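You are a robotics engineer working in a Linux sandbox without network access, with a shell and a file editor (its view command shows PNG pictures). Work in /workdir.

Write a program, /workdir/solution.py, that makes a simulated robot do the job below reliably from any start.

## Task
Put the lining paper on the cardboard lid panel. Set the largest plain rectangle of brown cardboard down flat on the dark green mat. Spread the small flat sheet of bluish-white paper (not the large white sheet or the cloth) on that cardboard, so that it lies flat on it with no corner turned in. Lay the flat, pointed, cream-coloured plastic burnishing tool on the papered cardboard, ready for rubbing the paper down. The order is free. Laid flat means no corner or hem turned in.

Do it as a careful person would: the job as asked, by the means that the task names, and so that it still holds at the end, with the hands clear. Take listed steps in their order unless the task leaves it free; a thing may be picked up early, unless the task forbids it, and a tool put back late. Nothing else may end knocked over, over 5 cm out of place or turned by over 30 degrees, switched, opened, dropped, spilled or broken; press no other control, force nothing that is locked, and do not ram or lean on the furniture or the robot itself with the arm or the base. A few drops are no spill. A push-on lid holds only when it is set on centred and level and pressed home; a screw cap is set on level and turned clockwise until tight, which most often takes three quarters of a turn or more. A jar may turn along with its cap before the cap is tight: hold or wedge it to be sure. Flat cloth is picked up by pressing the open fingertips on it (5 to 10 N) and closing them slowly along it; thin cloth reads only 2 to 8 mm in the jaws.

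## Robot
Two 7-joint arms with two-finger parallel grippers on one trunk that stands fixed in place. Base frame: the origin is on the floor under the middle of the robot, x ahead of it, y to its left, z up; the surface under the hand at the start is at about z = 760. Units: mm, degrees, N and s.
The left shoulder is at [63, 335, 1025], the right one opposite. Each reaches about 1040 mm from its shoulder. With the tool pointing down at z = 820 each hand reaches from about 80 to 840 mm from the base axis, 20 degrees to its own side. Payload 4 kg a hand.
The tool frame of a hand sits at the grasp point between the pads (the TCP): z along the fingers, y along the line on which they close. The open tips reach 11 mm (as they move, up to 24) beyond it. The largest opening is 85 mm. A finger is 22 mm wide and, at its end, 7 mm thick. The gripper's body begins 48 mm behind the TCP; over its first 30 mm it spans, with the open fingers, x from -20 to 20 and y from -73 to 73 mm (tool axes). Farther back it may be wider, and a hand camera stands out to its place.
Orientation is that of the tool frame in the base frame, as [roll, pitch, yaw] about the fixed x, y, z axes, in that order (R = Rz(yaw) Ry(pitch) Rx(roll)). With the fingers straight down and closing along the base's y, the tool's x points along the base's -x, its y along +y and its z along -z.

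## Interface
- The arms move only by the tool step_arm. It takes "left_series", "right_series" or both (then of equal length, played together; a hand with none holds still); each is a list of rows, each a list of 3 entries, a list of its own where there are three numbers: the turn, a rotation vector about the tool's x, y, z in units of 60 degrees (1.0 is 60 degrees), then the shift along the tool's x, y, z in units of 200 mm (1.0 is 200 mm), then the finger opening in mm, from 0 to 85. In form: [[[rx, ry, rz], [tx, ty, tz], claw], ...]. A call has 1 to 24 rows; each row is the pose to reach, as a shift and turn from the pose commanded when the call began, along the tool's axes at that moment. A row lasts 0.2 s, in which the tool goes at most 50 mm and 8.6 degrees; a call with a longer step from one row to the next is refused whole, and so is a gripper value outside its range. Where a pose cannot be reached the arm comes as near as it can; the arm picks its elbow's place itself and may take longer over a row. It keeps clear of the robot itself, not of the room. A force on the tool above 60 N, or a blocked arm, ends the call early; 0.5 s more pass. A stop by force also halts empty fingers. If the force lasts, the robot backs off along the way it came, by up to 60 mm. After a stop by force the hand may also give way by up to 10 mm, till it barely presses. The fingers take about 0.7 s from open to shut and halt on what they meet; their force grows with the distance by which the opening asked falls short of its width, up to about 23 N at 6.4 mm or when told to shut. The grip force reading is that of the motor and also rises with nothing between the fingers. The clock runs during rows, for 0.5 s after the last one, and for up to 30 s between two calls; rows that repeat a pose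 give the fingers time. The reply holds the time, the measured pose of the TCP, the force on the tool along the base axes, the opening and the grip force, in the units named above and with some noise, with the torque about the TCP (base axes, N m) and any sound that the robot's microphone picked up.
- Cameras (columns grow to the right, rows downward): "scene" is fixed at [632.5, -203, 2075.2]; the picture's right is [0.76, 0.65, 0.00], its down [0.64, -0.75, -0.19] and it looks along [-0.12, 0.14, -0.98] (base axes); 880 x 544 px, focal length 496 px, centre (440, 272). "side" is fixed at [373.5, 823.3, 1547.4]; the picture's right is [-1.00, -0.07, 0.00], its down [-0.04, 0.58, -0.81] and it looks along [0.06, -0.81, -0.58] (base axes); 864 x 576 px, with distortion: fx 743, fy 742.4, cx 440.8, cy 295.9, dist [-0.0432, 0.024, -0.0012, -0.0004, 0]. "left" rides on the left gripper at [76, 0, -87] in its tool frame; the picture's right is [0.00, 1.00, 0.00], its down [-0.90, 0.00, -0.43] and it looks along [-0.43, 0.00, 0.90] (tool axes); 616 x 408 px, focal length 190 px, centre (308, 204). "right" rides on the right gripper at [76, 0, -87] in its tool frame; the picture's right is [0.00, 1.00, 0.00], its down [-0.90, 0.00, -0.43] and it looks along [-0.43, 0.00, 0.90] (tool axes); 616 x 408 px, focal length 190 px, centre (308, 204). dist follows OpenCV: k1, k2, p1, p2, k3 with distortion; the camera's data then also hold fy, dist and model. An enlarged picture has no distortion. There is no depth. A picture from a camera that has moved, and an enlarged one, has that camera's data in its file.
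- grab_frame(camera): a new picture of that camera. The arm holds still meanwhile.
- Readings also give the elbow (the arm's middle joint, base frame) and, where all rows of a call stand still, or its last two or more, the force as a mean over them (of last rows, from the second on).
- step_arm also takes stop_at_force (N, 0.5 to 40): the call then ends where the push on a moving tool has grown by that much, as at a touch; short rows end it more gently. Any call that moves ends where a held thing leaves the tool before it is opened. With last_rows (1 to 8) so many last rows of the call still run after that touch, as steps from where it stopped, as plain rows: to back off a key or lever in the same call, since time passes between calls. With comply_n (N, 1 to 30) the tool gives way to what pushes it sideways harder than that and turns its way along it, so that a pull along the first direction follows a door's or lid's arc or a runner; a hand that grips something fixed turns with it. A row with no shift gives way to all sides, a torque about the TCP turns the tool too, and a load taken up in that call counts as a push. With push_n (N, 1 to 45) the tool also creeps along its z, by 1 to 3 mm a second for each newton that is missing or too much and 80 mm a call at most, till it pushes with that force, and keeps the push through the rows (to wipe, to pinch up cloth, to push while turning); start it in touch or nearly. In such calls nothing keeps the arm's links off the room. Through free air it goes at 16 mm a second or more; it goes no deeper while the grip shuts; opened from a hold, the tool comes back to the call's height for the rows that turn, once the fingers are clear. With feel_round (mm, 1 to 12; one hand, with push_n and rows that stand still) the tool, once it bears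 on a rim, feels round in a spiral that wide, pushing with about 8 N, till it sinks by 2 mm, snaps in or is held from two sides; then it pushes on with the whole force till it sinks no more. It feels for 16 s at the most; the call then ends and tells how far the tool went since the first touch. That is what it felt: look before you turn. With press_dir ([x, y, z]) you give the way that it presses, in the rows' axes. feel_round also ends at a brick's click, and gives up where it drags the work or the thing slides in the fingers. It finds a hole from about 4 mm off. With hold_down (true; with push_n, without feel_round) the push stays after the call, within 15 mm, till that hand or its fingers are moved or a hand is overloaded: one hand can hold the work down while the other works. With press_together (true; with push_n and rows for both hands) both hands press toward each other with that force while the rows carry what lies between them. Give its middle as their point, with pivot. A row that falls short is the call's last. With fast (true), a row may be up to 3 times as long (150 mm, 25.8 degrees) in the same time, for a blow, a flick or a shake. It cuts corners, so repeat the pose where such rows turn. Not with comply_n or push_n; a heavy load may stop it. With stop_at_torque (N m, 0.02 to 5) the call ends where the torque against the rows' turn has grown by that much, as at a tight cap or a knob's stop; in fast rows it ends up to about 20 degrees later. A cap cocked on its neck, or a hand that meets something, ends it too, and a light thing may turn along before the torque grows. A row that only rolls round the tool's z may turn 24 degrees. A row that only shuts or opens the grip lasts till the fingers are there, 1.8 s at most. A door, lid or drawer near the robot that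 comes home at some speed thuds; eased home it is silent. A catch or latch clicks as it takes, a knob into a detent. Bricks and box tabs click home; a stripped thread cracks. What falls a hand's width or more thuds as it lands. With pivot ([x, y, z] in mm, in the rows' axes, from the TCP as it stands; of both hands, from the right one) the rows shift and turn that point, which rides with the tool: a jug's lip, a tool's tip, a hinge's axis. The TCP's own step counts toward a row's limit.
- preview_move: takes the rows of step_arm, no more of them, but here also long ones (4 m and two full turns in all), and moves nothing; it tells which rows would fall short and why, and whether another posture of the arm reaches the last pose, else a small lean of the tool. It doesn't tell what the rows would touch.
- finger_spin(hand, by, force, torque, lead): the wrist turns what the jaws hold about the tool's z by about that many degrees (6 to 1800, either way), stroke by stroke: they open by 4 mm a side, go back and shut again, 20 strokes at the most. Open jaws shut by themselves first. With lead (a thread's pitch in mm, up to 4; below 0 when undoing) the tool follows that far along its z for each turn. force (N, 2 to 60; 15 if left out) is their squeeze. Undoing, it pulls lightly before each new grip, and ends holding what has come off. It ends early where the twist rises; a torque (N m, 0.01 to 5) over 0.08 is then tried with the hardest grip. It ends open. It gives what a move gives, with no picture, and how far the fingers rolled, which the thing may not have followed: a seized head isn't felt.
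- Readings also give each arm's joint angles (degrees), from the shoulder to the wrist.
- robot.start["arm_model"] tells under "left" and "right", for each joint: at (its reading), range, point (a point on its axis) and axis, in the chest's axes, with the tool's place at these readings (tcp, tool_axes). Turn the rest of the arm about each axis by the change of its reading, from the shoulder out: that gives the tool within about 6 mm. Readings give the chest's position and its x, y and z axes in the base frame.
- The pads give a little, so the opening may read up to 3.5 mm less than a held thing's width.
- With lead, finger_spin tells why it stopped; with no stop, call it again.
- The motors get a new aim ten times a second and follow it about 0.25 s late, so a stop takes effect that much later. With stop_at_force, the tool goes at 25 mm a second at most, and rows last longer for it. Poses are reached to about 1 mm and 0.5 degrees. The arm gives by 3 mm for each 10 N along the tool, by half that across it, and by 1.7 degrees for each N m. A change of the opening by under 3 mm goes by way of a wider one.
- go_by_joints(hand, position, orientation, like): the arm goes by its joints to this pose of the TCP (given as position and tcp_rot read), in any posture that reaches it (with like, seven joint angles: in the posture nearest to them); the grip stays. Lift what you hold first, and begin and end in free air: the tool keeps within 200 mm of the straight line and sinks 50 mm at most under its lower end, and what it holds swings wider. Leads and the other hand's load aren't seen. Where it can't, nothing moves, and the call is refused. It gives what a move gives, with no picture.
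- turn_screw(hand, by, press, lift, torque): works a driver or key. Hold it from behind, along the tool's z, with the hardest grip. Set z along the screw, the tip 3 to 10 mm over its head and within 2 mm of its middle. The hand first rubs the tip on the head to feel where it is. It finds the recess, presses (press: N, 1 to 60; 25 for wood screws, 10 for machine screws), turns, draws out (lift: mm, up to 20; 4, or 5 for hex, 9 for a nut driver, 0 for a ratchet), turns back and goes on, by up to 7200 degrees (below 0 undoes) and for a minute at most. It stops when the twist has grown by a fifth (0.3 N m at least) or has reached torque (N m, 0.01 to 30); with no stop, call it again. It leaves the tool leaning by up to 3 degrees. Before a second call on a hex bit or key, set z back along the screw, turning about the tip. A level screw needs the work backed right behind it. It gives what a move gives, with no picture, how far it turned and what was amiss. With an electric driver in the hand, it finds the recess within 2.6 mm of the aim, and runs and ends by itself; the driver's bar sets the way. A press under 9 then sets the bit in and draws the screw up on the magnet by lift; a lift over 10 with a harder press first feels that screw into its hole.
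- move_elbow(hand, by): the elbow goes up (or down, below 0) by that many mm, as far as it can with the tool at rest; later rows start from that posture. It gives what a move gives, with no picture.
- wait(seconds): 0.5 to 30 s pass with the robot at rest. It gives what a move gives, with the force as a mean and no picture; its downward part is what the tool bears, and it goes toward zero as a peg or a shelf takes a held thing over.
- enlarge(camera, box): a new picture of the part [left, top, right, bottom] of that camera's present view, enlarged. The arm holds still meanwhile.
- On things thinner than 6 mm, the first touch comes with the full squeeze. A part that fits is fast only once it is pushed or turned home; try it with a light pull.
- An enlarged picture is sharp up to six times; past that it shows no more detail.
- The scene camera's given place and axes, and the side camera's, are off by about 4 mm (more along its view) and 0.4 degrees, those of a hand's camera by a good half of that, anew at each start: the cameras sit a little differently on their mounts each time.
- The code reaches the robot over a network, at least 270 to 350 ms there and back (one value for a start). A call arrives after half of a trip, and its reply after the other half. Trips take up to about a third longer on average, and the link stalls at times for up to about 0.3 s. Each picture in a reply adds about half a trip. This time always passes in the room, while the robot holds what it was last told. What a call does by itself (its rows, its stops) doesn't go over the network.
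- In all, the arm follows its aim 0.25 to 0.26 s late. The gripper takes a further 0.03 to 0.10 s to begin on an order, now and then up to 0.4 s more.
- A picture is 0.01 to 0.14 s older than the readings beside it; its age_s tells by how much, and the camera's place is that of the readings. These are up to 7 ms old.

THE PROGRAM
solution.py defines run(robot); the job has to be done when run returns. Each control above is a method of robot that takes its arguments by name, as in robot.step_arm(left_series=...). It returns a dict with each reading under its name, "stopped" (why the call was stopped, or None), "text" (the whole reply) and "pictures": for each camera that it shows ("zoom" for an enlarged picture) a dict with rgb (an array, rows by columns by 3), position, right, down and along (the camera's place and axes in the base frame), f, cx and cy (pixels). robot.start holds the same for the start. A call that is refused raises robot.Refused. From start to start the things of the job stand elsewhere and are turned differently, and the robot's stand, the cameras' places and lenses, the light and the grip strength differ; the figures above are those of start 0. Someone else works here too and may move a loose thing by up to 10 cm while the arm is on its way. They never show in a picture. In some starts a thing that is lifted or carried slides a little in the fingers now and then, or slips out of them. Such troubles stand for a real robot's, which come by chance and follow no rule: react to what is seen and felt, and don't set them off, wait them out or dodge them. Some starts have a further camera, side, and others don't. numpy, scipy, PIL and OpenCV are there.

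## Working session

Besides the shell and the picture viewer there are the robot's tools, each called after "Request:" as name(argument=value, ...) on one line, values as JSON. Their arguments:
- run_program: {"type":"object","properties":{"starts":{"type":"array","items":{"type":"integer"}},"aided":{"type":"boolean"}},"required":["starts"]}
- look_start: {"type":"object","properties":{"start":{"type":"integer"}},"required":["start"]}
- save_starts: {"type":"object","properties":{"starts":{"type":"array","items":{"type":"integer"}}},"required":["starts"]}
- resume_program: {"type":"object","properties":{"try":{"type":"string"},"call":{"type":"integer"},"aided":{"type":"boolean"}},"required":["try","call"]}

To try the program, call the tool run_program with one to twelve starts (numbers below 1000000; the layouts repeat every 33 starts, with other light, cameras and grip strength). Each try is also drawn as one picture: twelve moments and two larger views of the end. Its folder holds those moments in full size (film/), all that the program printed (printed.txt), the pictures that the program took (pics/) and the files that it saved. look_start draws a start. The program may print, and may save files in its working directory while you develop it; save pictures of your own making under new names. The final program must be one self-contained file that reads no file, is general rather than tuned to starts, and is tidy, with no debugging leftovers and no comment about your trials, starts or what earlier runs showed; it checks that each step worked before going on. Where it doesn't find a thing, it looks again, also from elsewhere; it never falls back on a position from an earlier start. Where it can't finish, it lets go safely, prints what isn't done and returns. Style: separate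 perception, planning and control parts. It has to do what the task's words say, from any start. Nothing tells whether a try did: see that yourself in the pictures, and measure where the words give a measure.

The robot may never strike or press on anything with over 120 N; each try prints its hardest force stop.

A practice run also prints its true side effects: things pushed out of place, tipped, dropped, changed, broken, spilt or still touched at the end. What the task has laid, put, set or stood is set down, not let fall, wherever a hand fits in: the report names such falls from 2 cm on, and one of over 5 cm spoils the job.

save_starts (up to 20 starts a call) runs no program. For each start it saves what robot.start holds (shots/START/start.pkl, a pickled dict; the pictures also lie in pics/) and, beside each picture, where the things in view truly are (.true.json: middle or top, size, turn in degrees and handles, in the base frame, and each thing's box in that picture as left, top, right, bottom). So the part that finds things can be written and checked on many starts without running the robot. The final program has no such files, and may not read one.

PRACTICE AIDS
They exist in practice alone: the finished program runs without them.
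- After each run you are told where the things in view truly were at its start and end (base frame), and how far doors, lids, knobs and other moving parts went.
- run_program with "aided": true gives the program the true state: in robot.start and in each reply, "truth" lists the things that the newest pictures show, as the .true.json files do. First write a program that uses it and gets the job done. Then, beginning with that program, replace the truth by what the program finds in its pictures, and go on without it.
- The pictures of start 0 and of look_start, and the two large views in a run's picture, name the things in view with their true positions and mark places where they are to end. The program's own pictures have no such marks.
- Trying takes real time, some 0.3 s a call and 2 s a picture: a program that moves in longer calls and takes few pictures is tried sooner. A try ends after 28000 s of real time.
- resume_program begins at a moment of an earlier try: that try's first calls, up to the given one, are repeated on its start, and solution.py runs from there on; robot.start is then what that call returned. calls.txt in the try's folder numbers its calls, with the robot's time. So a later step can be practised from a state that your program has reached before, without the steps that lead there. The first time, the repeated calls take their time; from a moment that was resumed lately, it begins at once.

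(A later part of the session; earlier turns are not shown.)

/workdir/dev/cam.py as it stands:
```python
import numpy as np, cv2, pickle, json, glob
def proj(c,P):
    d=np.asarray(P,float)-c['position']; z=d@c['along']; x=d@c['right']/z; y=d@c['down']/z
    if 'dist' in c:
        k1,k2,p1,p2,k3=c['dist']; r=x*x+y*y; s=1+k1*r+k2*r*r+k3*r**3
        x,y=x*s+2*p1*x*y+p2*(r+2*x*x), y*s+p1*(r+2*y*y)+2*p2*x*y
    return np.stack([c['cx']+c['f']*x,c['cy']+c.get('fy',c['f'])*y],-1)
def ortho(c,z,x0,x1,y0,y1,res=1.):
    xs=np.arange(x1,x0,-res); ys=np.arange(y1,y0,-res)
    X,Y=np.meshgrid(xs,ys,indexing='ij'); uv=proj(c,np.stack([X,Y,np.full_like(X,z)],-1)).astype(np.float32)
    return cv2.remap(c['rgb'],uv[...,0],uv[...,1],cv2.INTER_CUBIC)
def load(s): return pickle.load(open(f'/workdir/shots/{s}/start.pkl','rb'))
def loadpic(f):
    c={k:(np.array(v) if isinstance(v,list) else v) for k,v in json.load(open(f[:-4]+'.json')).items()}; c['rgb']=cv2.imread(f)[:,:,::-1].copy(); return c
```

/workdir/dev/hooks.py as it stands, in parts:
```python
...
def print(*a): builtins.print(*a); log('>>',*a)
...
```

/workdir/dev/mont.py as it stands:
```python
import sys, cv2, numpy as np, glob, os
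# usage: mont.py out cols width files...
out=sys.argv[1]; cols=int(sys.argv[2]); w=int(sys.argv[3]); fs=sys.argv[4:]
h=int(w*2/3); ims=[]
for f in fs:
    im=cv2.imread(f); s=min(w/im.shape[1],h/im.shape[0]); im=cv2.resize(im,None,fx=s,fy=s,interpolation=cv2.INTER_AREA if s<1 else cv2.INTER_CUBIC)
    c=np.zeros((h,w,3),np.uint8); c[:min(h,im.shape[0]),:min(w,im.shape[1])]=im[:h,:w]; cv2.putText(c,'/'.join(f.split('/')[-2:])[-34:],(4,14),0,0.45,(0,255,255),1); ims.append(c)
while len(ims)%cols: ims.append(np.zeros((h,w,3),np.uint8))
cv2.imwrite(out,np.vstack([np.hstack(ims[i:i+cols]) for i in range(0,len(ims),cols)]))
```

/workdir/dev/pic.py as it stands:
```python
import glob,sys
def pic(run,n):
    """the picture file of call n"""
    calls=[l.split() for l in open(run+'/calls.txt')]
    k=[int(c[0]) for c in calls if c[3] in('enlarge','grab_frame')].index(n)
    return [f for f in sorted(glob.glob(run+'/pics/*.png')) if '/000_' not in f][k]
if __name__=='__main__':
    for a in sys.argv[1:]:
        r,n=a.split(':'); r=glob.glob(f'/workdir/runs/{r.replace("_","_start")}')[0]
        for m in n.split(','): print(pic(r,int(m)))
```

```bash
cd /workdir; grep -n "" runs/021_start128/log.txt | sed -n 40,130p | cut -c1-290
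```

```text
40:47 r travel/take_posture t=97 p=[ 417.2 -162.8  989.5] rot=[-180.    0.  -20.] w=39.8 gf=0.1 F=[0.8, 0.0, -0.3] q=[ 23.  15.  -2. 100.   0.  65. -45.] el=[ 164. -294. 1432.]
41:48 r inspect/travel t=100 p=[ 666.9 -134.2  983.7] rot=[-180.  -25.   18.] w=85.1 gf=0.0 F=[0.4, 0.0, 1.0] q=[12. 32. -9. 81.  7. 43. -5.] el=[ 276. -291. 1382.]
42:  49 SEE mat ['right'] sup=[0.73, 0.73, 0.46, 0.48] [781.4 -56.  762.5] yaw=90.8 tilt=0.0 err=[ 2.4  8.  -1.5] dyaw=0.8 
43:  50 SEE panel ['right'] sup=[1.0, 1.0] [ 768.2 -107.4  767. ] yaw=89.0 tilt=0.0 err=[ 3.2 -0.4  0. ] dyaw=-0.0 
44:51 l spread_paper_on_panel/travel t=103 p=[ 479.6  480.7 1179.5] rot=[180. -45. -55.] w=85.1 gf=0.0 F=[0.0, 0.8, -0.5] q=[-57.  19. -12.  77. -40.  94. 100.] el=[ 127.  444. 1423.]
45:52 r inspect/travel t=105 p=[ 456.2 -100.1  999.4] rot=[180.  -0.  31.] w=85.1 gf=0.0 F=[-0.6, 0.5, -1.1] q=[ 21.  23. -14.  87.   6.  71.  -5.] el=[ 214. -275. 1410.]
46:  53 SEE paper ['right'] sup=[1.0, 1.0] [463.3 -99.9 760.2] yaw=90.8 tilt=0.0 err=[3.3 0.1 0.2] dyaw=0.0 
47:  57 SEE burnisher ['right'] sup=[1.0, 0.98, 0.49, 0.93, 0.91, 0.57] [ 305.9 -160.3  764.5] yaw=51.1 tilt=0.0 err=[2.7 0.2 0.5] dyaw=0.1 
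48:58 r inspect/travel t=110 p=[ 306.9 -158.9 1003.9] rot=[-180.   -0.   36.] w=85.1 gf=0.0 F=[-0.3, -0.8, 0.4] q=[ 18.   2. -17. 112.   1.  65.   1.] el=[  77. -333. 1447.]
49:  59 SEE burnisher ['right'] sup=[1.0, 1.0, 0.46, 0.81, 0.82, 0.57] [ 306.7 -159.8  764.5] yaw=51.2 tilt=0.0 err=[3.5 0.7 0.5] dyaw=0.2 
50:63 preview every row is in reach
51:64 r move_burnisher/travel t=120 p=[366.6 -83.7 993. ] rot=[-180.  -25. -129.] w=49.6 gf=0.0 F=[-0.4, 0.1, 0.5] q=[  48.   33.   11.   78.   -0.   95. -166.] el=[ 216. -164. 1382.]
52:  65 SEE burnisher ['right'] sup=[1.0, 1.0, 0.46, 0.79, 0.82, 0.61] [ 299.9 -162.5  764.5] yaw=51.3 tilt=0.0 err=[-3.3 -2.   0.5] dyaw=0.3 
53:66 r park_burnisher/move_burnisher t=123 p=[ 301.1 -162.5  837.5] rot=[-180.  -25. -129.] w=49.6 gf=0.1 F=[-0.5, 0.0, 0.0] q=[  50.   35.   14.  110.   -2.   60. -164.] el=[ 220. -152. 1369.]
54:  67 SEE burnisher ['right'] sup=[0.83, 0.76, 0.76, 0.83] [ 300.3 -161.9  764.5] yaw=51.5 tilt=0.0 err=[-2.9 -1.4  0.5] dyaw=0.5 
55:68 r park_burnisher/move_burnisher t=125 p=[ 300.8 -159.9  792. ] rot=[-180.  -25. -128.] w=50.2 gf=0.1 F=[-0.1, 1.1, -0.3] q=[  52.   40.   17.  112.   -5.   54. -161.] el=[ 238. -118. 1343.]
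56:69 r move_burnisher/touch_down t=127 p=[ 301.  -160.5  783.5] rot=[ 180.  -25. -128.] w=50.2 gf=0.0 F=[0.7, 0.9, 0.4] q=[  51.   42.   16.  112.   -6.   52. -160.] el=[ 240. -115. 1335.] STOP stopped in row 7 (right hand): the force on the tool changed by as much as was asked; the comma
57:70 r move_burnisher/shift t=128 p=[ 300.7 -160.4  786.7] rot=[ 180.  -25. -128.] w=50.2 gf=0.2 F=[-0.5, -0.3, 0.3] q=[  52.   41.   17.  112.   -6.   53. -160.] el=[ 237. -118. 1341.]
58:71 r move_burnisher/grip t=130 p=[ 300.8 -160.4  786.6] rot=[ 180.  -25. -128.] w=23.2 gf=23.8 F=[-0.4, 0.3, 0.0] q=[  52.   41.   17.  112.   -6.   53. -160.] el=[ 238. -118. 1342.]
59:72 r move_burnisher/shift t=133 p=[ 300.1 -160.8  987.1] rot=[ 180.  -25. -128.] w=23.2 gf=23.6 F=[0.0, 0.2, 0.2] q=[  55.   21.   21.   99.    0.   85. -163.] el=[ 149. -206. 1417.]
60:73 r move_burnisher/travel t=138 p=[ 343.1 -492.7  982.3] rot=[-180.  -25.   38.] w=23.2 gf=24.6 F=[-0.3, 0.2, -1.0] q=[ 64. -50.  73. 120.  34.  61.  34.] el=[ -71. -624. 1297.]
61:74 r move_burnisher/travel t=139 p=[ 329.5 -500.7  984.9] rot=[180. -25.  45.] w=23.2 gf=23.3 F=[-0.3, 0.4, 0.7] q=[ 64. -54.  72. 118.  34.  67.  41.] el=[ -78. -636. 1281.]
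62:75 r park_burnisher/move_burnisher t=142 p=[ 328.7 -499.9  806.5] rot=[-180.  -25.   45.] w=23.2 gf=24.0 F=[-0.9, 0.2, 2.6] q=[ 74. -65. 101. 132.  62.  44.  33.] el=[ -35. -697. 1208.]
63:76 r move_burnisher/touch_down t=145 p=[ 328.2 -501.3  786.4] rot=[-180.  -25.   45.] w=23.2 gf=23.7 F=[-0.6, 0.5, 0.0] q=[ 75. -66. 104. 132.  66.  42.  32.] el=[ -29. -703. 1198.] STOP stopped in row 12 (right hand): the force on the tool changed by as much as was asked; the commanded
64:77 r move_burnisher/shift t=146 p=[ 329.4 -500.7  787.4] rot=[-180.  -25.   45.] w=23.2 gf=23.8 F=[0.6, 0.2, 0.0] q=[ 75. -66. 104. 132.  66.  42.  31.] el=[ -26. -704. 1201.]
65:78 r move_burnisher/grip t=148 p=[ 329.1 -500.7  787.3] rot=[-180.  -25.   45.] w=45.1 gf=0.1 F=[0.2, 0.0, 0.5] q=[ 75. -66. 104. 132.  66.  42.  31.] el=[ -24. -703. 1200.]
66:79 r park_burnisher/move_burnisher t=150 p=[ 329.3 -500.6  986.9] rot=[-180.  -25.   45.] w=45.1 gf=0.1 F=[0.0, -0.8, -0.2] q=[ 65. -53.  72. 118.  34.  68.  42.] el=[ -73. -633. 1284.]
67:80 r inspect/travel t=154 p=[ 330.2 -501.  1005.4] rot=[-180.    0.  -32.] w=85.2 gf=0.1 F=[0.8, -0.1, -0.1] q=[ 76. -15.  97. 111.  16.  68. -16.] el=[  47. -432. 1433.]
68:  81 SEE burnisher ['right'] sup=[0.81, 1.0, 1.0, 0.76] [ 327.5 -506.1  764.5] yaw=-135.0 tilt=0.0 err=[ 1.3 -3.3  0.5] dyaw=0.0 
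69:82 l spread_paper_on_panel/travel t=156 p=[ 479.7  480.7 1179.5] rot=[180. -45. -55.] w=85.1 gf=0.1 F=[-0.2, -0.8, -0.4] q=[-57.  19. -12.  77. -40.  94. 100.] el=[ 127.  444. 1423.]
70:83 r inspect/travel t=160 p=[ 463.4 -100.7  998.7] rot=[180.  -0.  30.] w=85.2 gf=0.0 F=[0.2, 0.7, 0.0] q=[168. -37. 112.  88.  35.  79. -28.] el=[ 306. -369. 1364.]
71:  84 SEE paper ['right'] sup=[1.0, 1.0] [463.1 -99.9 760.2] yaw=90.8 tilt=0.0 err=[3.1 0.1 0.2] dyaw=0.0 
72:  88 SEE burnisher ['right'] sup=[0.0, 0.0] None  TRUE [323.0, -506.0, 764.0] -135.0 0 None
73:  89 SEE burnisher ['left'] sup=[0.97, 0.97, 0.42, 0.91, 0.87, 0.48] [ 320.9 -509.5  764.5] yaw=-134.8 tilt=0.0 err=[-5.3 -6.7  0.5] dyaw=0.2 
74:90 r drag/travel t=167 p=[462.1 -84.1 977.7] rot=[180.   0.  91.] w=70.3 gf=0.1 F=[0.7, -0.2, 0.7] q=[168. -48.  99.  88.  47.  85.  20.] el=[ 367. -380. 1312.]
75:  91 SEE paper ['right'] sup=[1.0, 1.0] [461.3 -97.  760.2] yaw=90.8 tilt=0.0 err=[1.3 3.  0.2] dyaw=0.0 
76:92 r bring_to_edge/drag t=170 p=[460.2 -82.1 789.7] rot=[-180.    0.   91.] w=70.3 gf=0.1 F=[-1.1, -0.3, 0.0] q=[172. -62. 113. 102.  64.  65.   9.] el=[ 424. -365. 1231.]
77:93 r drag/touch_down t=173 p=[460.9 -82.1 777.2] rot=[-180.    0.   91.] w=71.0 gf=0.3 F=[-0.1, -0.4, 0.7] q=[173. -63. 114. 102.  66.  64.   8.] el=[ 431. -365. 1221.] STOP stopped in row 9 (right hand): the force on the tool changed by as much as was asked; the commanded pose now lies
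78:94 r drag/press_along t=174 p=[461.1 -82.1 777.1] rot=[-180.    0.   91.] w=71.0 gf=0.7 F=[-0.5, -1.6, 3.8] q=[173. -63. 114. 102.  66.  64.   8.] el=[ 431. -365. 1221.]
79:95 r drag/press_along t=176 p=[423.  -40.4 776.7] rot=[-180.   -0.   77.] w=71.0 gf=1.1 F=[0.5, 0.2, 2.6] q=[176. -70. 104. 104.  73.  72. -18.] el=[ 451. -341. 1178.]
80:>> Trouble: row 1 steps farther than a row can; nothing moved.
81:96 r get_clear t=180 p=[423.4 -39.4 999.4] rot=[-180.   -0.   77.] w=70.4 gf=0.1 F=[0.2, 0.0, 0.1] q=[175. -59.  79.  87.  59. 100. -12.] el=[ 421. -349. 1245.]
82:97 r get_clear/grip t=182 p=[423.4 -39.4 999.3] rot=[-180.   -0.   77.] w=85.1 gf=0.1 F=[-0.3, 0.1, -0.6] q=[175. -59.  79.  87.  59. 100. -12.] el=[ 421. -349. 1245.]
83:98 l get_clear/travel t=183 p=[ 479.9  479.6 1179.9] rot=[180. -45. -55.] w=85.1 gf=0.0 F=[1.2, -0.3, -0.5] q=[-57.  19. -12.  77. -40.  94. 100.] el=[ 128.  445. 1423.]
84:  102 SEE mat ['right'] sup=[0.0, 0.0] None  TRUE [779.0, -64.0, 764.0] -90.0 0 None
85:  103 SEE mat ['left'] sup=[0.56, 0.55, 0.43, 0.54] [773.  -55.  762.5] yaw=91.7 tilt=0.0 err=[-6.   9.  -1.5] dyaw=1.7 
86:  104 SEE panel ['right'] sup=[1.0, 1.0, 0.34] [ 768.1 -104.7  767. ] yaw=89.0 tilt=0.0 err=[3.1 2.3 0. ] dyaw=0.0 
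87:  105 SEE paper ['right'] sup=[1.0, 1.0] [419.8 -55.1 760.2] yaw=76.3 tilt=0.0 err=[1.8 2.9 0.2] dyaw=0.0 
88:  106 SEE burnisher ['right'] sup=[0.0, 0.0] None  TRUE [323.0, -506.0, 764.0] -135.0 0 None
89:  107 SEE burnisher ['left'] sup=[0.0, 0.0] None  TRUE [323.0, -506.0, 764.0] -135.0 0 None
90:  108 SEE burnisher ['scene'] sup=[1.0, 1.0, 0.77, 0.77] [ 320.7 -499.7  764.5] yaw=-135.0 tilt=0.0 err=[-5.5  3.1  0.5] dyaw=0.0 
91:109 l spread_paper_on_panel/travel t=195 p=[ 479.7  480.7 1180.3] rot=[-180.  -45.  -55.] w=85.1 gf=0.2 F=[-0.2, 0.1, 0.2] q=[-57.  18. -12.  77. -41.  93. 100.] el=[ 128.  439. 1425.]
92:110 r inspect/travel t=197 p=[419.9 -55.8 999. ] rot=[-180.    0.   38.] w=85.1 gf=0.1 F=[-0.9, 0.4, 0.5] q=[171. -50.  90.  90.  50.  90. -43.] el=[ 374. -367. 1304.]
93:  111 SEE paper ['right'] sup=[1.0, 1.0] [421.  -57.1 760.2] yaw=76.3 tilt=0.0 err=[3.  0.9 0.2] dyaw=0.0 
94:  115 SEE burnisher ['right'] sup=[0.0, 0.0] None  TRUE [323.0, -506.0, 764.0] -135.0 0 None
95:  116 SEE burnisher ['left'] sup=[0.0, 0.0] None  TRUE [323.0, -506.0, 764.0] -135.0 0 None
96:  117 SEE burnisher ['scene'] sup=[0.98, 1.0, 0.77, 0.82] [ 320.7 -500.   764.5] yaw=-135.1 tilt=0.0 err=[-5.5  2.8  0.5] dyaw=-0.1 
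97:118 r drag/travel t=205 p=[424.4 -41.9 977. ] rot=[-180.    0.   76.] w=69.6 gf=0.1 F=[0.6, 1.0, 0.0] q=[174. -58.  84.  90.  58.  95. -10.] el=[ 411. -355. 1253.]
98:  119 SEE paper ['right'] sup=[1.0, 1.0] [419.7 -55.3 760.2] yaw=76.4 tilt=0.0 err=[1.7 2.7 0.2] dyaw=0.0 
99:120 r bring_to_edge/drag t=208 p=[423.3 -40.9 790.9] rot=[180.  -0.  76.] w=69.8 gf=0.0 F=[0.0, 0.6, 0.3] q=[175. -76.  94. 104.  77.  83. -22.] el=[ 465. -354. 1133.]
100:121 r drag/touch_down t=210 p=[424.1 -41.7 777.3] rot=[180.  -0.  76.] w=69.8 gf=0.4 F=[0.3, -0.8, 1.5] q=[175. -80.  92. 104.  81.  85. -23.] el=[ 471. -352. 1105.] STOP stopped in row 10 (right hand): the force on the tool changed by as much as was asked; the commanded pose now lies 
101:122 r drag/press_along t=212 p=[424.4 -41.7 777.1] rot=[180.  -0.  76.] w=70.6 gf=1.1 F=[0.7, -0.3, 4.3] q=[175. -80.  92. 104.  81.  85. -22.] el=[ 471. -352. 1105.]
102:123 r drag/press_along t=213 p=[424.4 -41.7 777.1] rot=[180.  -0.  76.] w=70.6 gf=1.0 F=[0.1, -1.1, 4.3] q=[175. -80.  92. 104.  81.  85. -22.] el=[ 471. -352. 1105.]
103:>> Trouble: row 1 steps farther than a row can; nothing moved.
104:124 r get_clear t=216 p=[423.5 -40.  998.4] rot=[180.  -0.  76.] w=70.1 gf=0.0 F=[0.8, 0.7, -1.2] q=[175. -59.  80.  87.  59. 100. -12.] el=[ 419. -349. 1246.]
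105:125 r get_clear/grip t=218 p=[423.4 -40.1 997.9] rot=[180.  -0.  76.] w=84.9 gf=0.1 F=[0.9, 0.6, -0.3] q=[175. -59.  80.  87.  59. 100. -12.] el=[ 419. -349. 1246.]
106:126 l get_clear/travel t=219 p=[ 479.8  480.7 1180.3] rot=[-180.  -45.  -55.] w=85.1 gf=0.1 F=[-0.5, 0.2, -0.6] q=[-57.  18. -12.  77. -41.  93. 100.] el=[ 125.  443. 1426.]
107:  130 SEE mat ['right'] sup=[0.0, 0.0] None  TRUE [779.0, -64.0, 764.0] -90.0 0 None
108:  131 SEE mat ['left'] sup=[0.54, 0.54, 0.48, 0.54] [772.3 -54.8 762.5] yaw=91.6 tilt=0.0 err=[-6.7  9.2 -1.5] dyaw=1.6 
109:  132 SEE panel ['right'] sup=[0.99, 1.0, 0.34] [ 768.  -104.7  767. ] yaw=89.0 tilt=0.0 err=[3.  2.3 0. ] dyaw=-0.0 
110:  133 SEE paper ['right'] sup=[1.0, 1.0] [419.6 -54.9 760.2] yaw=76.4 tilt=0.0 err=[2.6 3.1 0.2] dyaw=0.0 
111:  134 SEE burnisher ['right'] sup=[0.0, 0.0] None  TRUE [323.0, -506.0, 764.0] -135.0 0 None
112:  135 SEE burnisher ['left'] sup=[0.0, 0.0] None  TRUE [323.0, -506.0, 764.0] -135.0 0 None
113:  136 SEE burnisher ['scene'] sup=[0.98, 0.98, 0.77, 0.77] [ 320.5 -499.9  764.5] yaw=-134.9 tilt=0.0 err=[-5.6  3.   0.5] dyaw=0.1 
114:137 l spread_paper_on_panel/travel t=230 p=[ 479.8  479.2 1179.5] rot=[180. -45. -55.] w=85.1 gf=0.0 F=[0.6, 0.0, 0.3] q=[-57.  19. -12.  77. -40.  94. 100.] el=[ 126.  446. 1426.]
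115:138 r inspect/travel t=233 p=[ 419.1  -55.5 1000.1] rot=[-180.    0.   38.] w=84.9 gf=0.1 F=[0.1, -0.3, -0.7] q=[171. -50.  89.  90.  50.  91. -43.] el=[ 377. -367. 1301.]
116:  139 SEE paper ['right'] sup=[1.0, 1.0] [420.6 -57.  760.2] yaw=76.4 tilt=0.0 err=[3.6 1.  0.2] dyaw=0.0 
117:  143 SEE burnisher ['right'] sup=[0.0, 0.0] None  TRUE [323.0, -506.0, 764.0] -135.0 0 None
118:  144 SEE burnisher ['left'] sup=[0.0, 0.0] None  TRUE [323.0, -506.0, 764.0] -135.0 0 None
119:  145 SEE burnisher ['scene'] sup=[1.0, 1.0, 0.79, 0.82] [ 320.6 -500.1  764.5] yaw=-135.0 tilt=0.0 err=[-5.6  2.7  0.5] dyaw=-0.0 
120:146 r drag/travel t=240 p=[424.6 -43.  977.2] rot=[-180.    0.   76.] w=70.3 gf=0.0 F=[-0.2, -0.9, 0.9] q=[174. -58.  84.  90.  58.  95. -11.] el=[ 413. -353. 1255.]
121:  147 SEE paper ['right'] sup=[1.0, 1.0] [419.4 -55.6 760.2] yaw=76.4 tilt=0.0 err=[2.4 2.4 0.2] dyaw=0.0 
122:148 r bring_to_edge/drag t=243 p=[422.9 -40.8 790.7] rot=[-180.   -0.   77.] w=70.3 gf=0.0 F=[-0.3, -0.1, 0.2] q=[175. -76.  94. 104.  77.  83. -21.] el=[ 466. -352. 1131.]
123:149 r drag/touch_down t=246 p=[424.2 -41.4 777.1] rot=[-180.   -0.   77.] w=70.3 gf=0.3 F=[-0.6, -0.7, 1.0] q=[175. -81.  91. 104.  81.  86. -22.] el=[ 475. -353. 1099.] STOP stopped in row 9 (right hand): the force on the tool changed by as much as was asked; the commanded pose now li
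124:150 r drag/press_along t=247 p=[424.3 -41.3 777. ] rot=[-180.   -0.   77.] w=70.3 gf=0.9 F=[-0.1, -1.6, 4.8] q=[175. -81.  91. 104.  81.  86. -22.] el=[ 475. -353. 1099.]
125:151 r drag/press_along t=248 p=[424.3 -41.2 777. ] rot=[-180.   -0.   76.] w=70.3 gf=0.2 F=[-0.2, 0.3, 4.0] q=[175. -80.  92. 104.  81.  85. -22.] el=[ 476. -355. 1104.]
126:>> Trouble: row 1 steps farther than a row can; nothing moved.
127:152 r get_clear t=251 p=[422.4 -40.3 998.4] rot=[-180.    0.   76.] w=70.3 gf=0.0 F=[0.6, 0.2, 0.3] q=[175. -57.  82.  88.  57.  98. -11.] el=[ 411. -351. 1257.]
128:153 r get_clear/grip t=253 p=[422.1 -40.  998.6] rot=[180.  -0.  76.] w=85.3 gf=0.2 F=[-0.4, 0.7, -0.5] q=[175. -57.  82.  88.  57.  98. -11.] el=[ 411. -351. 1257.]
129:154 l get_clear/travel t=254 p=[ 480.6  480.3 1180.5] rot=[180. -45. -55.] w=85.1 gf=0.1 F=[0.3, 0.4, 1.2] q=[-57.  19. -12.  76. -40.  94. 100.] el=[ 128.  442. 1423.]
130:  158 SEE mat ['right'] sup=[0.0, 0.0] None  TRUE [779.0, -64.0, 764.0] -90.0 0 None
```

View /workdir/runs/021_start128/film.png

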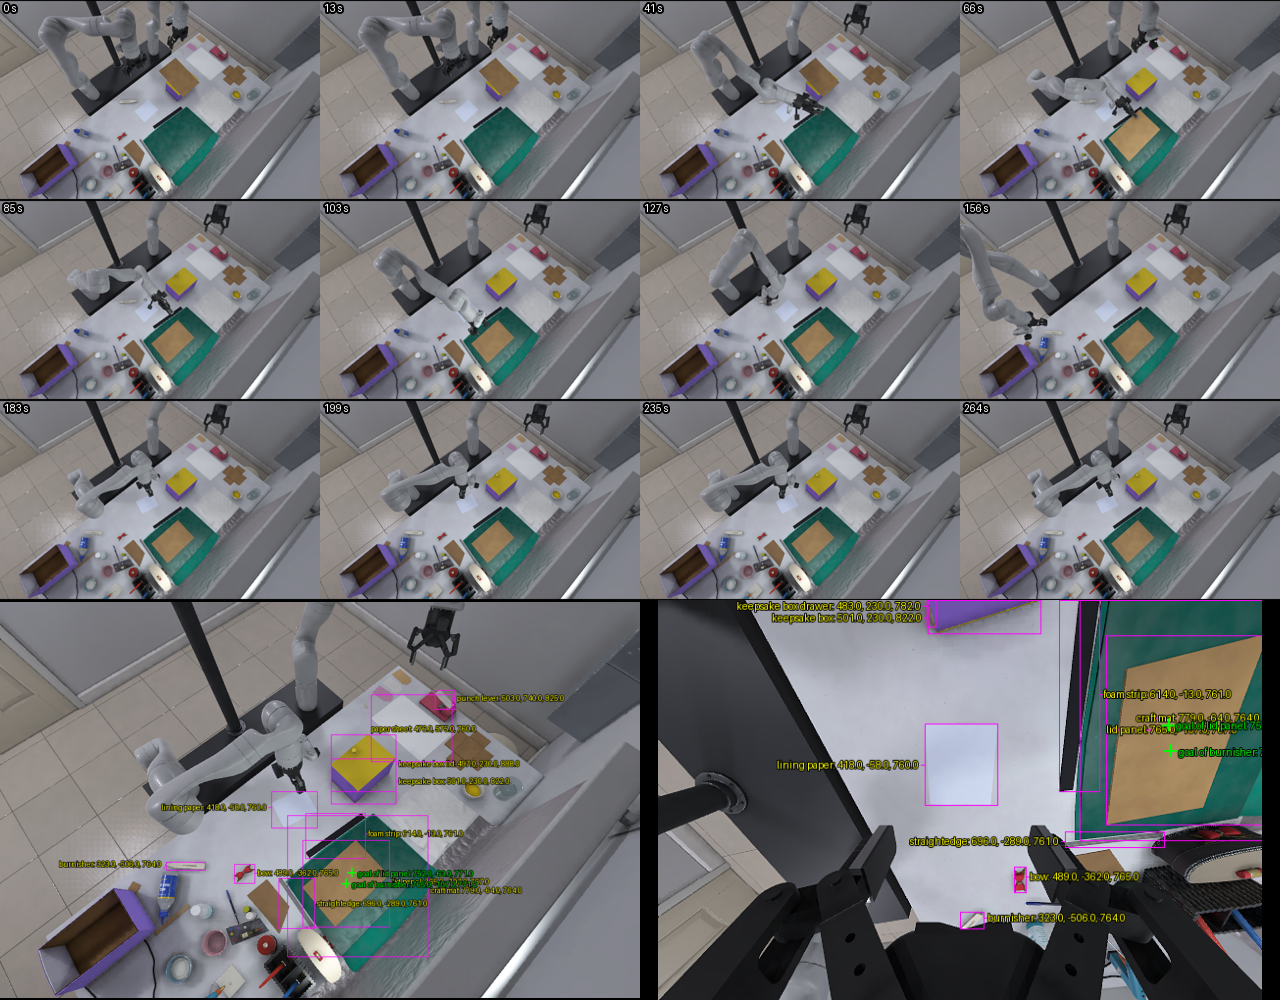

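```bash
cd /workdir; cat dev/rank.py | head -70; cat dev/tm.py | head -40; python3 - <<'E'
import pickle
st=pickle.load(open('shots/0/start.pkl','rb'))
print(st['arm_model']['right']['range'])
E
grep -l park_burn runs/*/log.txt
```

```text
import sys; sys.path[:0]=['/workdir','/workdir/dev']
from replay import *
def states(run):
    A0,C=cases(run); arms={a.hand:a for a in A0}; S={0:list(arms.values())}; grip=None
    for l in open(run+'/log.txt'):
        m=re.match(r'(\d+) ([lr]) .*p=\[(.*?)\] rot=\[(.*?)\] w=(\S+).*el=\[(.*?)\]',l)
        if m:
            h={'l':'left','r':'right'}[m[2]]; p=Pose(num(m[3]),Rotation.from_euler('xyz',num(m[4]),degrees=True).as_matrix())
            arms[h]=types.SimpleNamespace(hand=h,pose=p,opening=float(m[5]),joint_points=[SHOULDER[h],num(m[6]),wrist_of(p),p.p]); S[int(m[1])]=list(arms.values())
            if 'move_burnisher/grip' in l and grip is None: grip=int(m[1])
    return A0,C,S,grip
def overviews(run):
    A0,C,S,grip=states(run); tints={n:table_tint(Picture(n,loadpic(f'{run}/pics/000_{n}.png'),(0,0,0),A0)) for n in('left','right','scene')}
    truth=[c['pose'] for c in C if c['th'] is BURNISHER and c['pose'] and c['n']<grip][-1]
    calls={int(l.split()[0]):l.split()[3] for l in open(run+'/calls.txt')}; seen=set()
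    for n in range(1,grip):
        if calls[n]=='grab_frame' and pic(run,n).endswith('right.png'):
            k=max(k for k in S if k<n)
            if k in seen or len(seen)>=2: continue
            seen.add(k)
            yield n,truth,[Picture(c,loadpic(pic(run,n+i)),tints[c],S[k]) for i,c in enumerate(('right','left','scene'))]
if __name__=='__main__':
  for run in sys.argv[1:]:
    o=[]; area=(edge_of(run).p[0],*WORK_AREA[1:])
    for n,truth,P in overviews(run):
        r=''
        for views in (P,*zip(P)):
            g=match_outline(BURNISHER,views,area,[764.],3); k=[i for i,p in enumerate(g) if np.linalg.norm(p.p-truth.p)<45]
            r+=str(k[0]) if k else '-'
        o.append(f'#{n}:{r}')
    print(run[-11:],*o,flush=True)
import sys,glob; sys.path.insert(0,'dev')
from tp import *
from cam import ortho
acc=[];acb=[]
for d in sorted(glob.glob('runs/010_start*')):
    s=int(d.split('start')[1]); T=truth(s); m=np.array(T['craft mat']['centre'])
    c=loadpic(d+'/pics/038_right.png') if glob.glob(d+'/pics/038_right.png') else None
    if c is None: continue
    acc.append(ortho(c,765,m[0]-200,m[0]+240,m[1]-270,m[1]+270,0.6)[::-1,::-1,::-1][:730,:895].astype(float))
im=np.median(acc,0).astype(np.uint8); im=np.ascontiguousarray(im)
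for x in range(-200,240,50): cv2.line(im,(0,int((x+200)/.6)),(12,int((x+200)/.6)),(0,0,255),1); cv2.putText(im,str(x),(14,int((x+200)/.6)+4),0,0.4,(0,0,255))
for y in range(-250,270,50): cv2.line(im,(int((y+270)/.6),0),(int((y+270)/.6),12),(0,0,255),1); cv2.putText(im,str(y),(int((y+270)/.6)-10,24),0,0.4,(0,0,255))
poly=np.array([(-153,-199),(-152,-40),(-118,214),(0,223),(153,221),(153,-223),(0,-216)])
cv2.polylines(im,[np.round((poly[:,::-1]+[270,200])/.6).astype(np.int32)],True,(0,255,255),1)
cv2.imwrite('dev/m.png',im); print(len(acc))
[[-175.0, 175.0], [-126.0, 126.0], [-175.0, 175.0], [2.0, 145.0], [-175.0, 175.0], [-117.0, 117.0], [-175.0, 175.0]]
runs/013_start26/log.txt
runs/014_start40/log.txt
runs/015_start62/log.txt
runs/017_start26/log.txt
runs/021_start128/log.txt
```

```bash
cd /workdir; python3 dev/pic.py 021_128:54,55,56; python3 dev/mont.py /tmp/m.png 2 700 $(python3 dev/pic.py 021_128:54,55,56,60)
```

```text
/workdir/runs/021_start128/pics/069_right.png
/workdir/runs/021_start128/pics/070_left.png
/workdir/runs/021_start128/pics/071_scene.png
```

```bash
cd /workdir; cat dev/replay.py | head -50; for r in 013_start26 014_start40 015_start62 017_start26; do echo $r; grep -n "park_burn\|inspect/travel" runs/$r/log.txt | cut -c1-220 | sed -n 3,12p; done
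```

```text
"""replay the close-up measurements of recorded runs with the present perception"""
import sys,re,types,glob,json; sys.path[:0]=['/workdir','/workdir/dev']
from final import *
from cam import loadpic
from pic import pic
np.set_printoptions(precision=1,suppress=True,linewidth=170)
TH={t.name:t for t in STACK}
num=lambda s:np.array([float(x) for x in s.replace(',',' ').split()])
def cases(run):
    arms={}; out=[]; mount=Pose([76,0,-87],np.array([[0,1,0],[-.9,0,-.43],[-.43,0,.9]]).T)
    for h in('left','right'):
        c=Camera(loadpic(f'{run}/pics/000_{h}.png')).pose; p=Pose(c.p+[-76,0,-87],downward(0))
        p=c@mount.inverse()
        arms[h]=types.SimpleNamespace(hand=h,pose=p,opening=85,joint_points=[SHOULDER[h],SHOULDER[h]+[30,0,415],wrist_of(p),p.p])
    A0=list(arms.values())
    for l in open(run+'/log.txt'):
        m=re.match(r'(\d+) ([lr]) .*p=\[(.*?)\] rot=\[(.*?)\] w=(\S+).*el=\[(.*?)\]',l)
        if m:
            h={'l':'left','r':'right'}[m[2]]; p=Pose(num(m[3]),Rotation.from_euler('xyz',num(m[4]),degrees=True).as_matrix())
            arms[h]=types.SimpleNamespace(hand=h,pose=p,opening=float(m[5]),joint_points=[SHOULDER[h],num(m[6]),wrist_of(p),p.p])
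        m=re.match(r" +(\d+) SEE (\w+) (\[.*?\]) sup=(\[.*?\]) (?:\[(.*?)\] yaw=(\S+))?",l)
        if m: out.append(dict(n=int(m[1]),th=TH[m[2]],cams=eval(m[3]),sup=max(eval(m[4]),default=0),pose=Pose(num(m[5]),yawed(float(m[6]))) if m[5] else None,arms=list(arms.values())))
    return A0,out
def edge_of(run):
    m=re.search(r'EDGE.*-> \[ *(\S+)',open(run+'/log.txt').read()); return Pose([float(m[1]),0,760])
def main(run,names):
    A0,C=cases(run); tints={n:table_tint(Picture(n,loadpic(f'{run}/pics/000_{n}.png'),(0,0,0),A0)) for n in('left','right','scene')}
    calls={int(l.split()[0]):l.split()[3] for l in open(run+'/calls.txt')}; o={k:[] for k in names}; last=None
    for c in C:
        th=c['th']
        if c['n']==last or calls[c['n']]!='enlarge' or len(c['cams'])>1: continue
        last=c['n']
        if th.name not in names: continue
        d=loadpic(pic(run,c['n'])); P=Picture(c['cams'][0],d,tints[c['cams'][0]],c['arms'])
        if c['pose']: g=c['pose'].p
        else:
            r=P.camera.rays(4); r=r[r.shape[0]//2,r.shape[1]//2]; g=P.camera.pose.p+r*(766-P.camera.pose.p[2])/r[2]
        area=np.repeat(g[:2],2)+(th.radius+60)*np.array([-1,1,-1,1])
        p,s=locate(th,Pose(g+[4,-3,0],yawed(c['pose'].yaw+2) if c['pose'] else np.eye(3)),[P],not(th is PANEL and g[2]>790),edge_of(run))
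        e=f"/{np.linalg.norm(p.p-g):.0f}" if c['pose'] and p else ''
        if c['pose'] is None: o[th.name].append(f"(#{c['n']} {s:.2f}"+(f" {p.p[:2].round()}" if s>.5 else '')+")")
        else: o[th.name].append((f"#{c['n']}!" if s<.8 or e not in('/0','/1') else '')+f"{s:.2f}"+(e if e not in('/0','/1') else ''))
    for k in names: print(run[-11:],k[:3],*o[k],flush=True)
if __name__=='__main__':
    for r in sys.argv[2:]: main(r,sys.argv[1].split(','))
013_start26
39:43 r inspect/travel t=95 p=[ 457.6 -102.3 1002.6] rot=[-180.   -0.   31.] w=84.7 gf=0.1 F=[-0.6, 0.1, 0.3] q=[ 20.  23. -14.  86.   6.  71.  -4.] el=[ 215. -278. 1415.]
42:52 r inspect/travel t=102 p=[ 410.3 -174.9 1004.1] rot=[-180.    0.   24.] w=84.7 gf=0.0 F=[-0.4, -0.9, -1.1] q=[ 14.  14. -12.  99.   3.  68.  -3.] el=[ 157. -310. 1434.]
47:60 r park_burnisher/move_burnisher t=114 p=[ 412.2 -174.7  838. ] rot=[-180.  -25.  179.] w=50.0 gf=0.1 F=[-0.1, 0.5, 0.1] q=[ -8.  51. -44.  91.  21.  73. 138.] el=[ 376. -378. 1296.]
49:62 r park_burnisher/move_burnisher t=116 p=[ 410.3 -176.5  792.3] rot=[180. -25. 180.] w=50.0 gf=0.0 F=[0.0, -0.4, 0.0] q=[ -7.  55. -42.  93.  24.  67. 138.] el=[ 404. -382. 1271.]
55:68 r park_burnisher/move_burnisher t=130 p=[ 329.  -419.5  806.3] rot=[-180.  -25.   90.] w=23.9 gf=34.3 F=[-0.5, -0.1, 0.3] q=[-59.  36. -27. 124.  -8.  37. 132.] el=[ 181. -546. 1365.]
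59:72 r park_burnisher/move_burnisher t=138 p=[ 328.9 -420.1  987.6] rot=[-180.  -25.   90.] w=45.4 gf=0.1 F=[-0.6, -0.9, -0.8] q=[-66.  14. -32. 110. -14.  72. 129.] el=[  95. -424. 1436.]
60:73 r inspect/travel t=142 p=[ 330.4 -419.9 1004.8] rot=[180.   0. -18.] w=85.2 gf=0.0 F=[0.0, 0.4, -0.7] q=[-44.   1. -25. 114.   0.  65.   1.] el=[  56. -337. 1443.]
63:76 r inspect/travel t=147 p=[ 465.7  -98.9 1000.6] rot=[-180.   -0.   30.] w=85.2 gf=0.0 F=[0.4, 0.5, 0.3] q=[  2.  30. -44.  84.  21.  74. -17.] el=[ 265. -331. 1391.]
100:119 r inspect/travel t=246 p=[ 667.8 -133.3  987.9] rot=[-180.  -25.   18.] w=85.1 gf=0.0 F=[-0.7, 0.1, -0.3] q=[12. 32. -9. 80.  7. 44. -5.] el=[ 280. -292. 1381.]
103:122 r inspect/travel t=251 p=[ 332.2 -423.8 1002.3] rot=[-180.    0.  -18.] w=85.1 gf=0.1 F=[0.2, -0.5, 0.5] q=[-14.   0.   6. 115.  -0.  65.   2.] el=[  61. -336. 1446.]
014_start40
46:53 r inspect/travel t=103 p=[ 455.5  -54.6 1001.8] rot=[180.  -1.  36.] w=85.2 gf=0.0 F=[-1.0, 0.4, 0.4] q=[ 25.  26. -16.  82.   8.  72.  -5.] el=[ 228. -258. 1404.]
58:67 r inspect/travel t=117 p=[455.8 -52.1 999.9] rot=[180.  -1.  36.] w=85.2 gf=0.1 F=[-0.7, 0.2, -0.2] q=[ 25.  26. -16.  82.   7.  72.  -6.] el=[ 230. -257. 1404.]
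69:80 r inspect/travel t=130 p=[459.1 -53.5 999.2] rot=[-180.   -1.   35.] w=85.2 gf=0.1 F=[-0.3, -0.5, 0.5] q=[ 24.  26. -16.  82.   7.  71.  -6.] el=[ 229. -258. 1403.]
72:89 r inspect/travel t=138 p=[ 408.6 -176.3 1005.9] rot=[180.  -0.  25.] w=85.2 gf=0.1 F=[0.3, 0.7, 0.5] q=[ 14.  13. -12. 100.   3.  67.  -2.] el=[ 154. -313. 1435.]
77:97 r park_burnisher/move_burnisher t=150 p=[ 409.  -194.4  837.9] rot=[180. -25. -75.] w=49.8 gf=0.2 F=[0.0, -0.3, -0.9] q=[  47.   33.   10.  112.   23.   48. -130.] el=[ 222. -162. 1376.]
79:99 r park_burnisher/move_burnisher t=152 p=[ 405.7 -195.5  792. ] rot=[180. -25. -76.] w=49.8 gf=0.0 F=[-0.2, -0.1, -0.2] q=[  48.   39.   12.  114.   24.   40. -134.] el=[ 244. -135. 1350.]
85:105 r park_burnisher/move_burnisher t=165 p=[ 290.5 -121.2  806.7] rot=[-180.  -25.  -45.] w=23.5 gf=34.9 F=[0.4, 0.3, -1.0] q=[  69.   32.    4.  128.   39.   36. -145.] el=[ 146. -125. 1384.]
89:109 r park_burnisher/move_burnisher t=173 p=[ 291.4 -121.6  989.5] rot=[-180.  -25.  -45.] w=45.5 gf=0.0 F=[0.9, -0.5, 0.0] q=[  65.    9.   -1.  114.   26.   68. -122.] el=[  94. -274. 1440.]
90:110 r inspect/travel t=178 p=[ 289.2 -119.2 1002.6] rot=[-180.    0.   43.] w=85.1 gf=0.0 F=[-0.1, 0.0, 0.4] q=[ 40.   4.  -2. 111.  -0.  65.   1.] el=[  84. -317. 1445.]
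93:113 r inspect/travel t=182 p=[460.2 -52.1 999.4] rot=[180.  -1.  36.] w=85.1 gf=0.0 F=[-0.3, -0.5, -0.1] q=[36. 26.  2. 82. -0. 71.  1.] el=[ 212. -227. 1402.]
015_start62
40:45 r inspect/travel t=97 p=[ 461.2 -103.  1000.8] rot=[-180.   -0.   31.] w=85.1 gf=0.0 F=[0.4, 1.2, 0.4] q=[ 21.  23. -13.  86.   5.  71.  -3.] el=[ 217. -276. 1411.]
43:54 r inspect/travel t=107 p=[ 302.8 -159.2 1005.1] rot=[-180.    0.   36.] w=85.1 gf=0.1 F=[-0.4, -0.2, 0.5] q=[ 19.   2. -16. 112.   0.  66.   0.] el=[  73. -330. 1442.]
48:62 r park_burnisher/move_burnisher t=120 p=[ 302.9 -161.1  837.8] rot=[ 180.  -25. -129.] w=50.2 gf=0.0 F=[-0.4, -0.5, -0.1] q=[  49.   35.   14.  110.   -2.   61. -164.] el=[ 220. -151. 1369.]
50:64 r park_burnisher/move_burnisher t=122 p=[ 304.2 -160.3  792.3] rot=[ 180.  -25. -128.] w=50.2 gf=0.1 F=[-0.2, -0.5, -0.4] q=[  51.   41.   16.  111.   -5.   54. -161.] el=[ 235. -119. 1340.]
56:70 r park_burnisher/move_burnisher t=134 p=[ 330.4 -279.7  805.5] rot=[180. -25. -90.] w=23.4 gf=36.8 F=[0.1, 0.4, -0.7] q=[  47.   32.   19.  129.   20.   35. -139.] el=[ 218. -166. 1380.]
60:74 r park_burnisher/move_burnisher t=142 p=[ 329.6 -280.8  988.5] rot=[-180.  -25.  -90.] w=45.1 gf=0.1 F=[0.0, 0.5, -0.2] q=[  50.    8.   19.  115.   20.   71. -130.] el=[ 103. -288. 1441.]
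61:75 r inspect/travel t=146 p=[ 330.9 -278.9 1003.8] rot=[180.   0.  12.] w=83.1 gf=0.0 F=[-0.9, 0.7, 0.9] q=[ 33.  -2.  22. 117.   1.  65.   0.] el=[  54. -343. 1447.]
64:78 r inspect/travel t=150 p=[ 459.4  -99.2 1000.9] rot=[-180.    0.   31.] w=83.1 gf=0.0 F=[1.3, 0.5, -0.8] q=[41. 23. 16. 86. -7. 71.  7.] el=[ 191. -225. 1412.]
101:121 r inspect/travel t=251 p=[ 665.7 -136.7  984.6] rot=[180. -25.  18.] w=85.3 gf=0.1 F=[-0.4, -0.3, 0.6] q=[13. 31. -8. 81.  6. 43. -4.] el=[ 276. -287. 1386.]
104:124 r inspect/travel t=255 p=[ 327.  -279.5 1005.2] rot=[-180.   -0.   12.] w=85.3 gf=0.1 F=[-0.1, -0.2, 0.5] q=[  4.  -2.  -6. 117.  -0.  65.   2.] el=[  44. -334. 1445.]
017_start26
40:43 r inspect/travel t=94 p=[ 458.1 -101.8 1002.7] rot=[180.  -0.  30.] w=84.7 gf=0.2 F=[0.0, -0.1, 0.3] q=[ 21.  23. -13.  86.   5.  71.  -4.] el=[ 212. -276. 1414.]
43:52 r inspect/travel t=103 p=[ 410.2 -176.2 1004.2] rot=[180.   0.  24.] w=84.7 gf=0.1 F=[1.2, -0.7, 0.2] q=[ 15.  13. -11. 100.   3.  67.  -2.] el=[ 153. -309. 1434.]
48:60 r park_burnisher/move_burnisher t=115 p=[ 416.2 -174.8  838.9] rot=[180. -25. 180.] w=50.0 gf=0.0 F=[1.2, -0.6, -0.3] q=[ -8.  51. -44.  90.  20.  73. 139.] el=[ 379. -380. 1293.]
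50:62 r park_burnisher/move_burnisher t=117 p=[ 413.2 -176.5  792.1] rot=[-180.  -25.  180.] w=50.0 gf=0.0 F=[-0.2, -1.0, 0.3] q=[ -6.  55. -42.  92.  24.  68. 138.] el=[ 402. -374. 1270.]
68:81 r inspect/travel t=151 p=[ 464.   -93.5 1000.4] rot=[180.   0.  31.] w=85.3 gf=0.2 F=[0.0, 0.0, -0.4] q=[31. 24.  2. 84. -0. 72.  1.] el=[ 209. -245. 1412.]
107:126 r inspect/travel t=253 p=[ 673.4 -129.6  986.4] rot=[180. -25.  18.] w=85.2 gf=0.0 F=[-0.3, 0.5, -0.2] q=[13. 32. -8. 79.  6. 44. -4.] el=[ 278. -285. 1381.]
110:129 r inspect/travel t=257 p=[ 320.  -392.8 1003.1] rot=[-180.   -0.  -12.] w=85.2 gf=0.0 F=[0.3, -0.4, 0.4] q=[ -9.  -3.   5. 118.   0.  65.   1.] el=[  39. -331. 1442.]
128:150 r inspect/travel t=297 p=[ 674.4 -124.5  992.1] rot=[-180.  -25.   18.] w=85.1 gf=0.0 F=[-0.5, 0.2, -0.2] q=[ 30.  32.  19.  79. -16.  46.  12.] el=[ 261. -224. 1379.]
```

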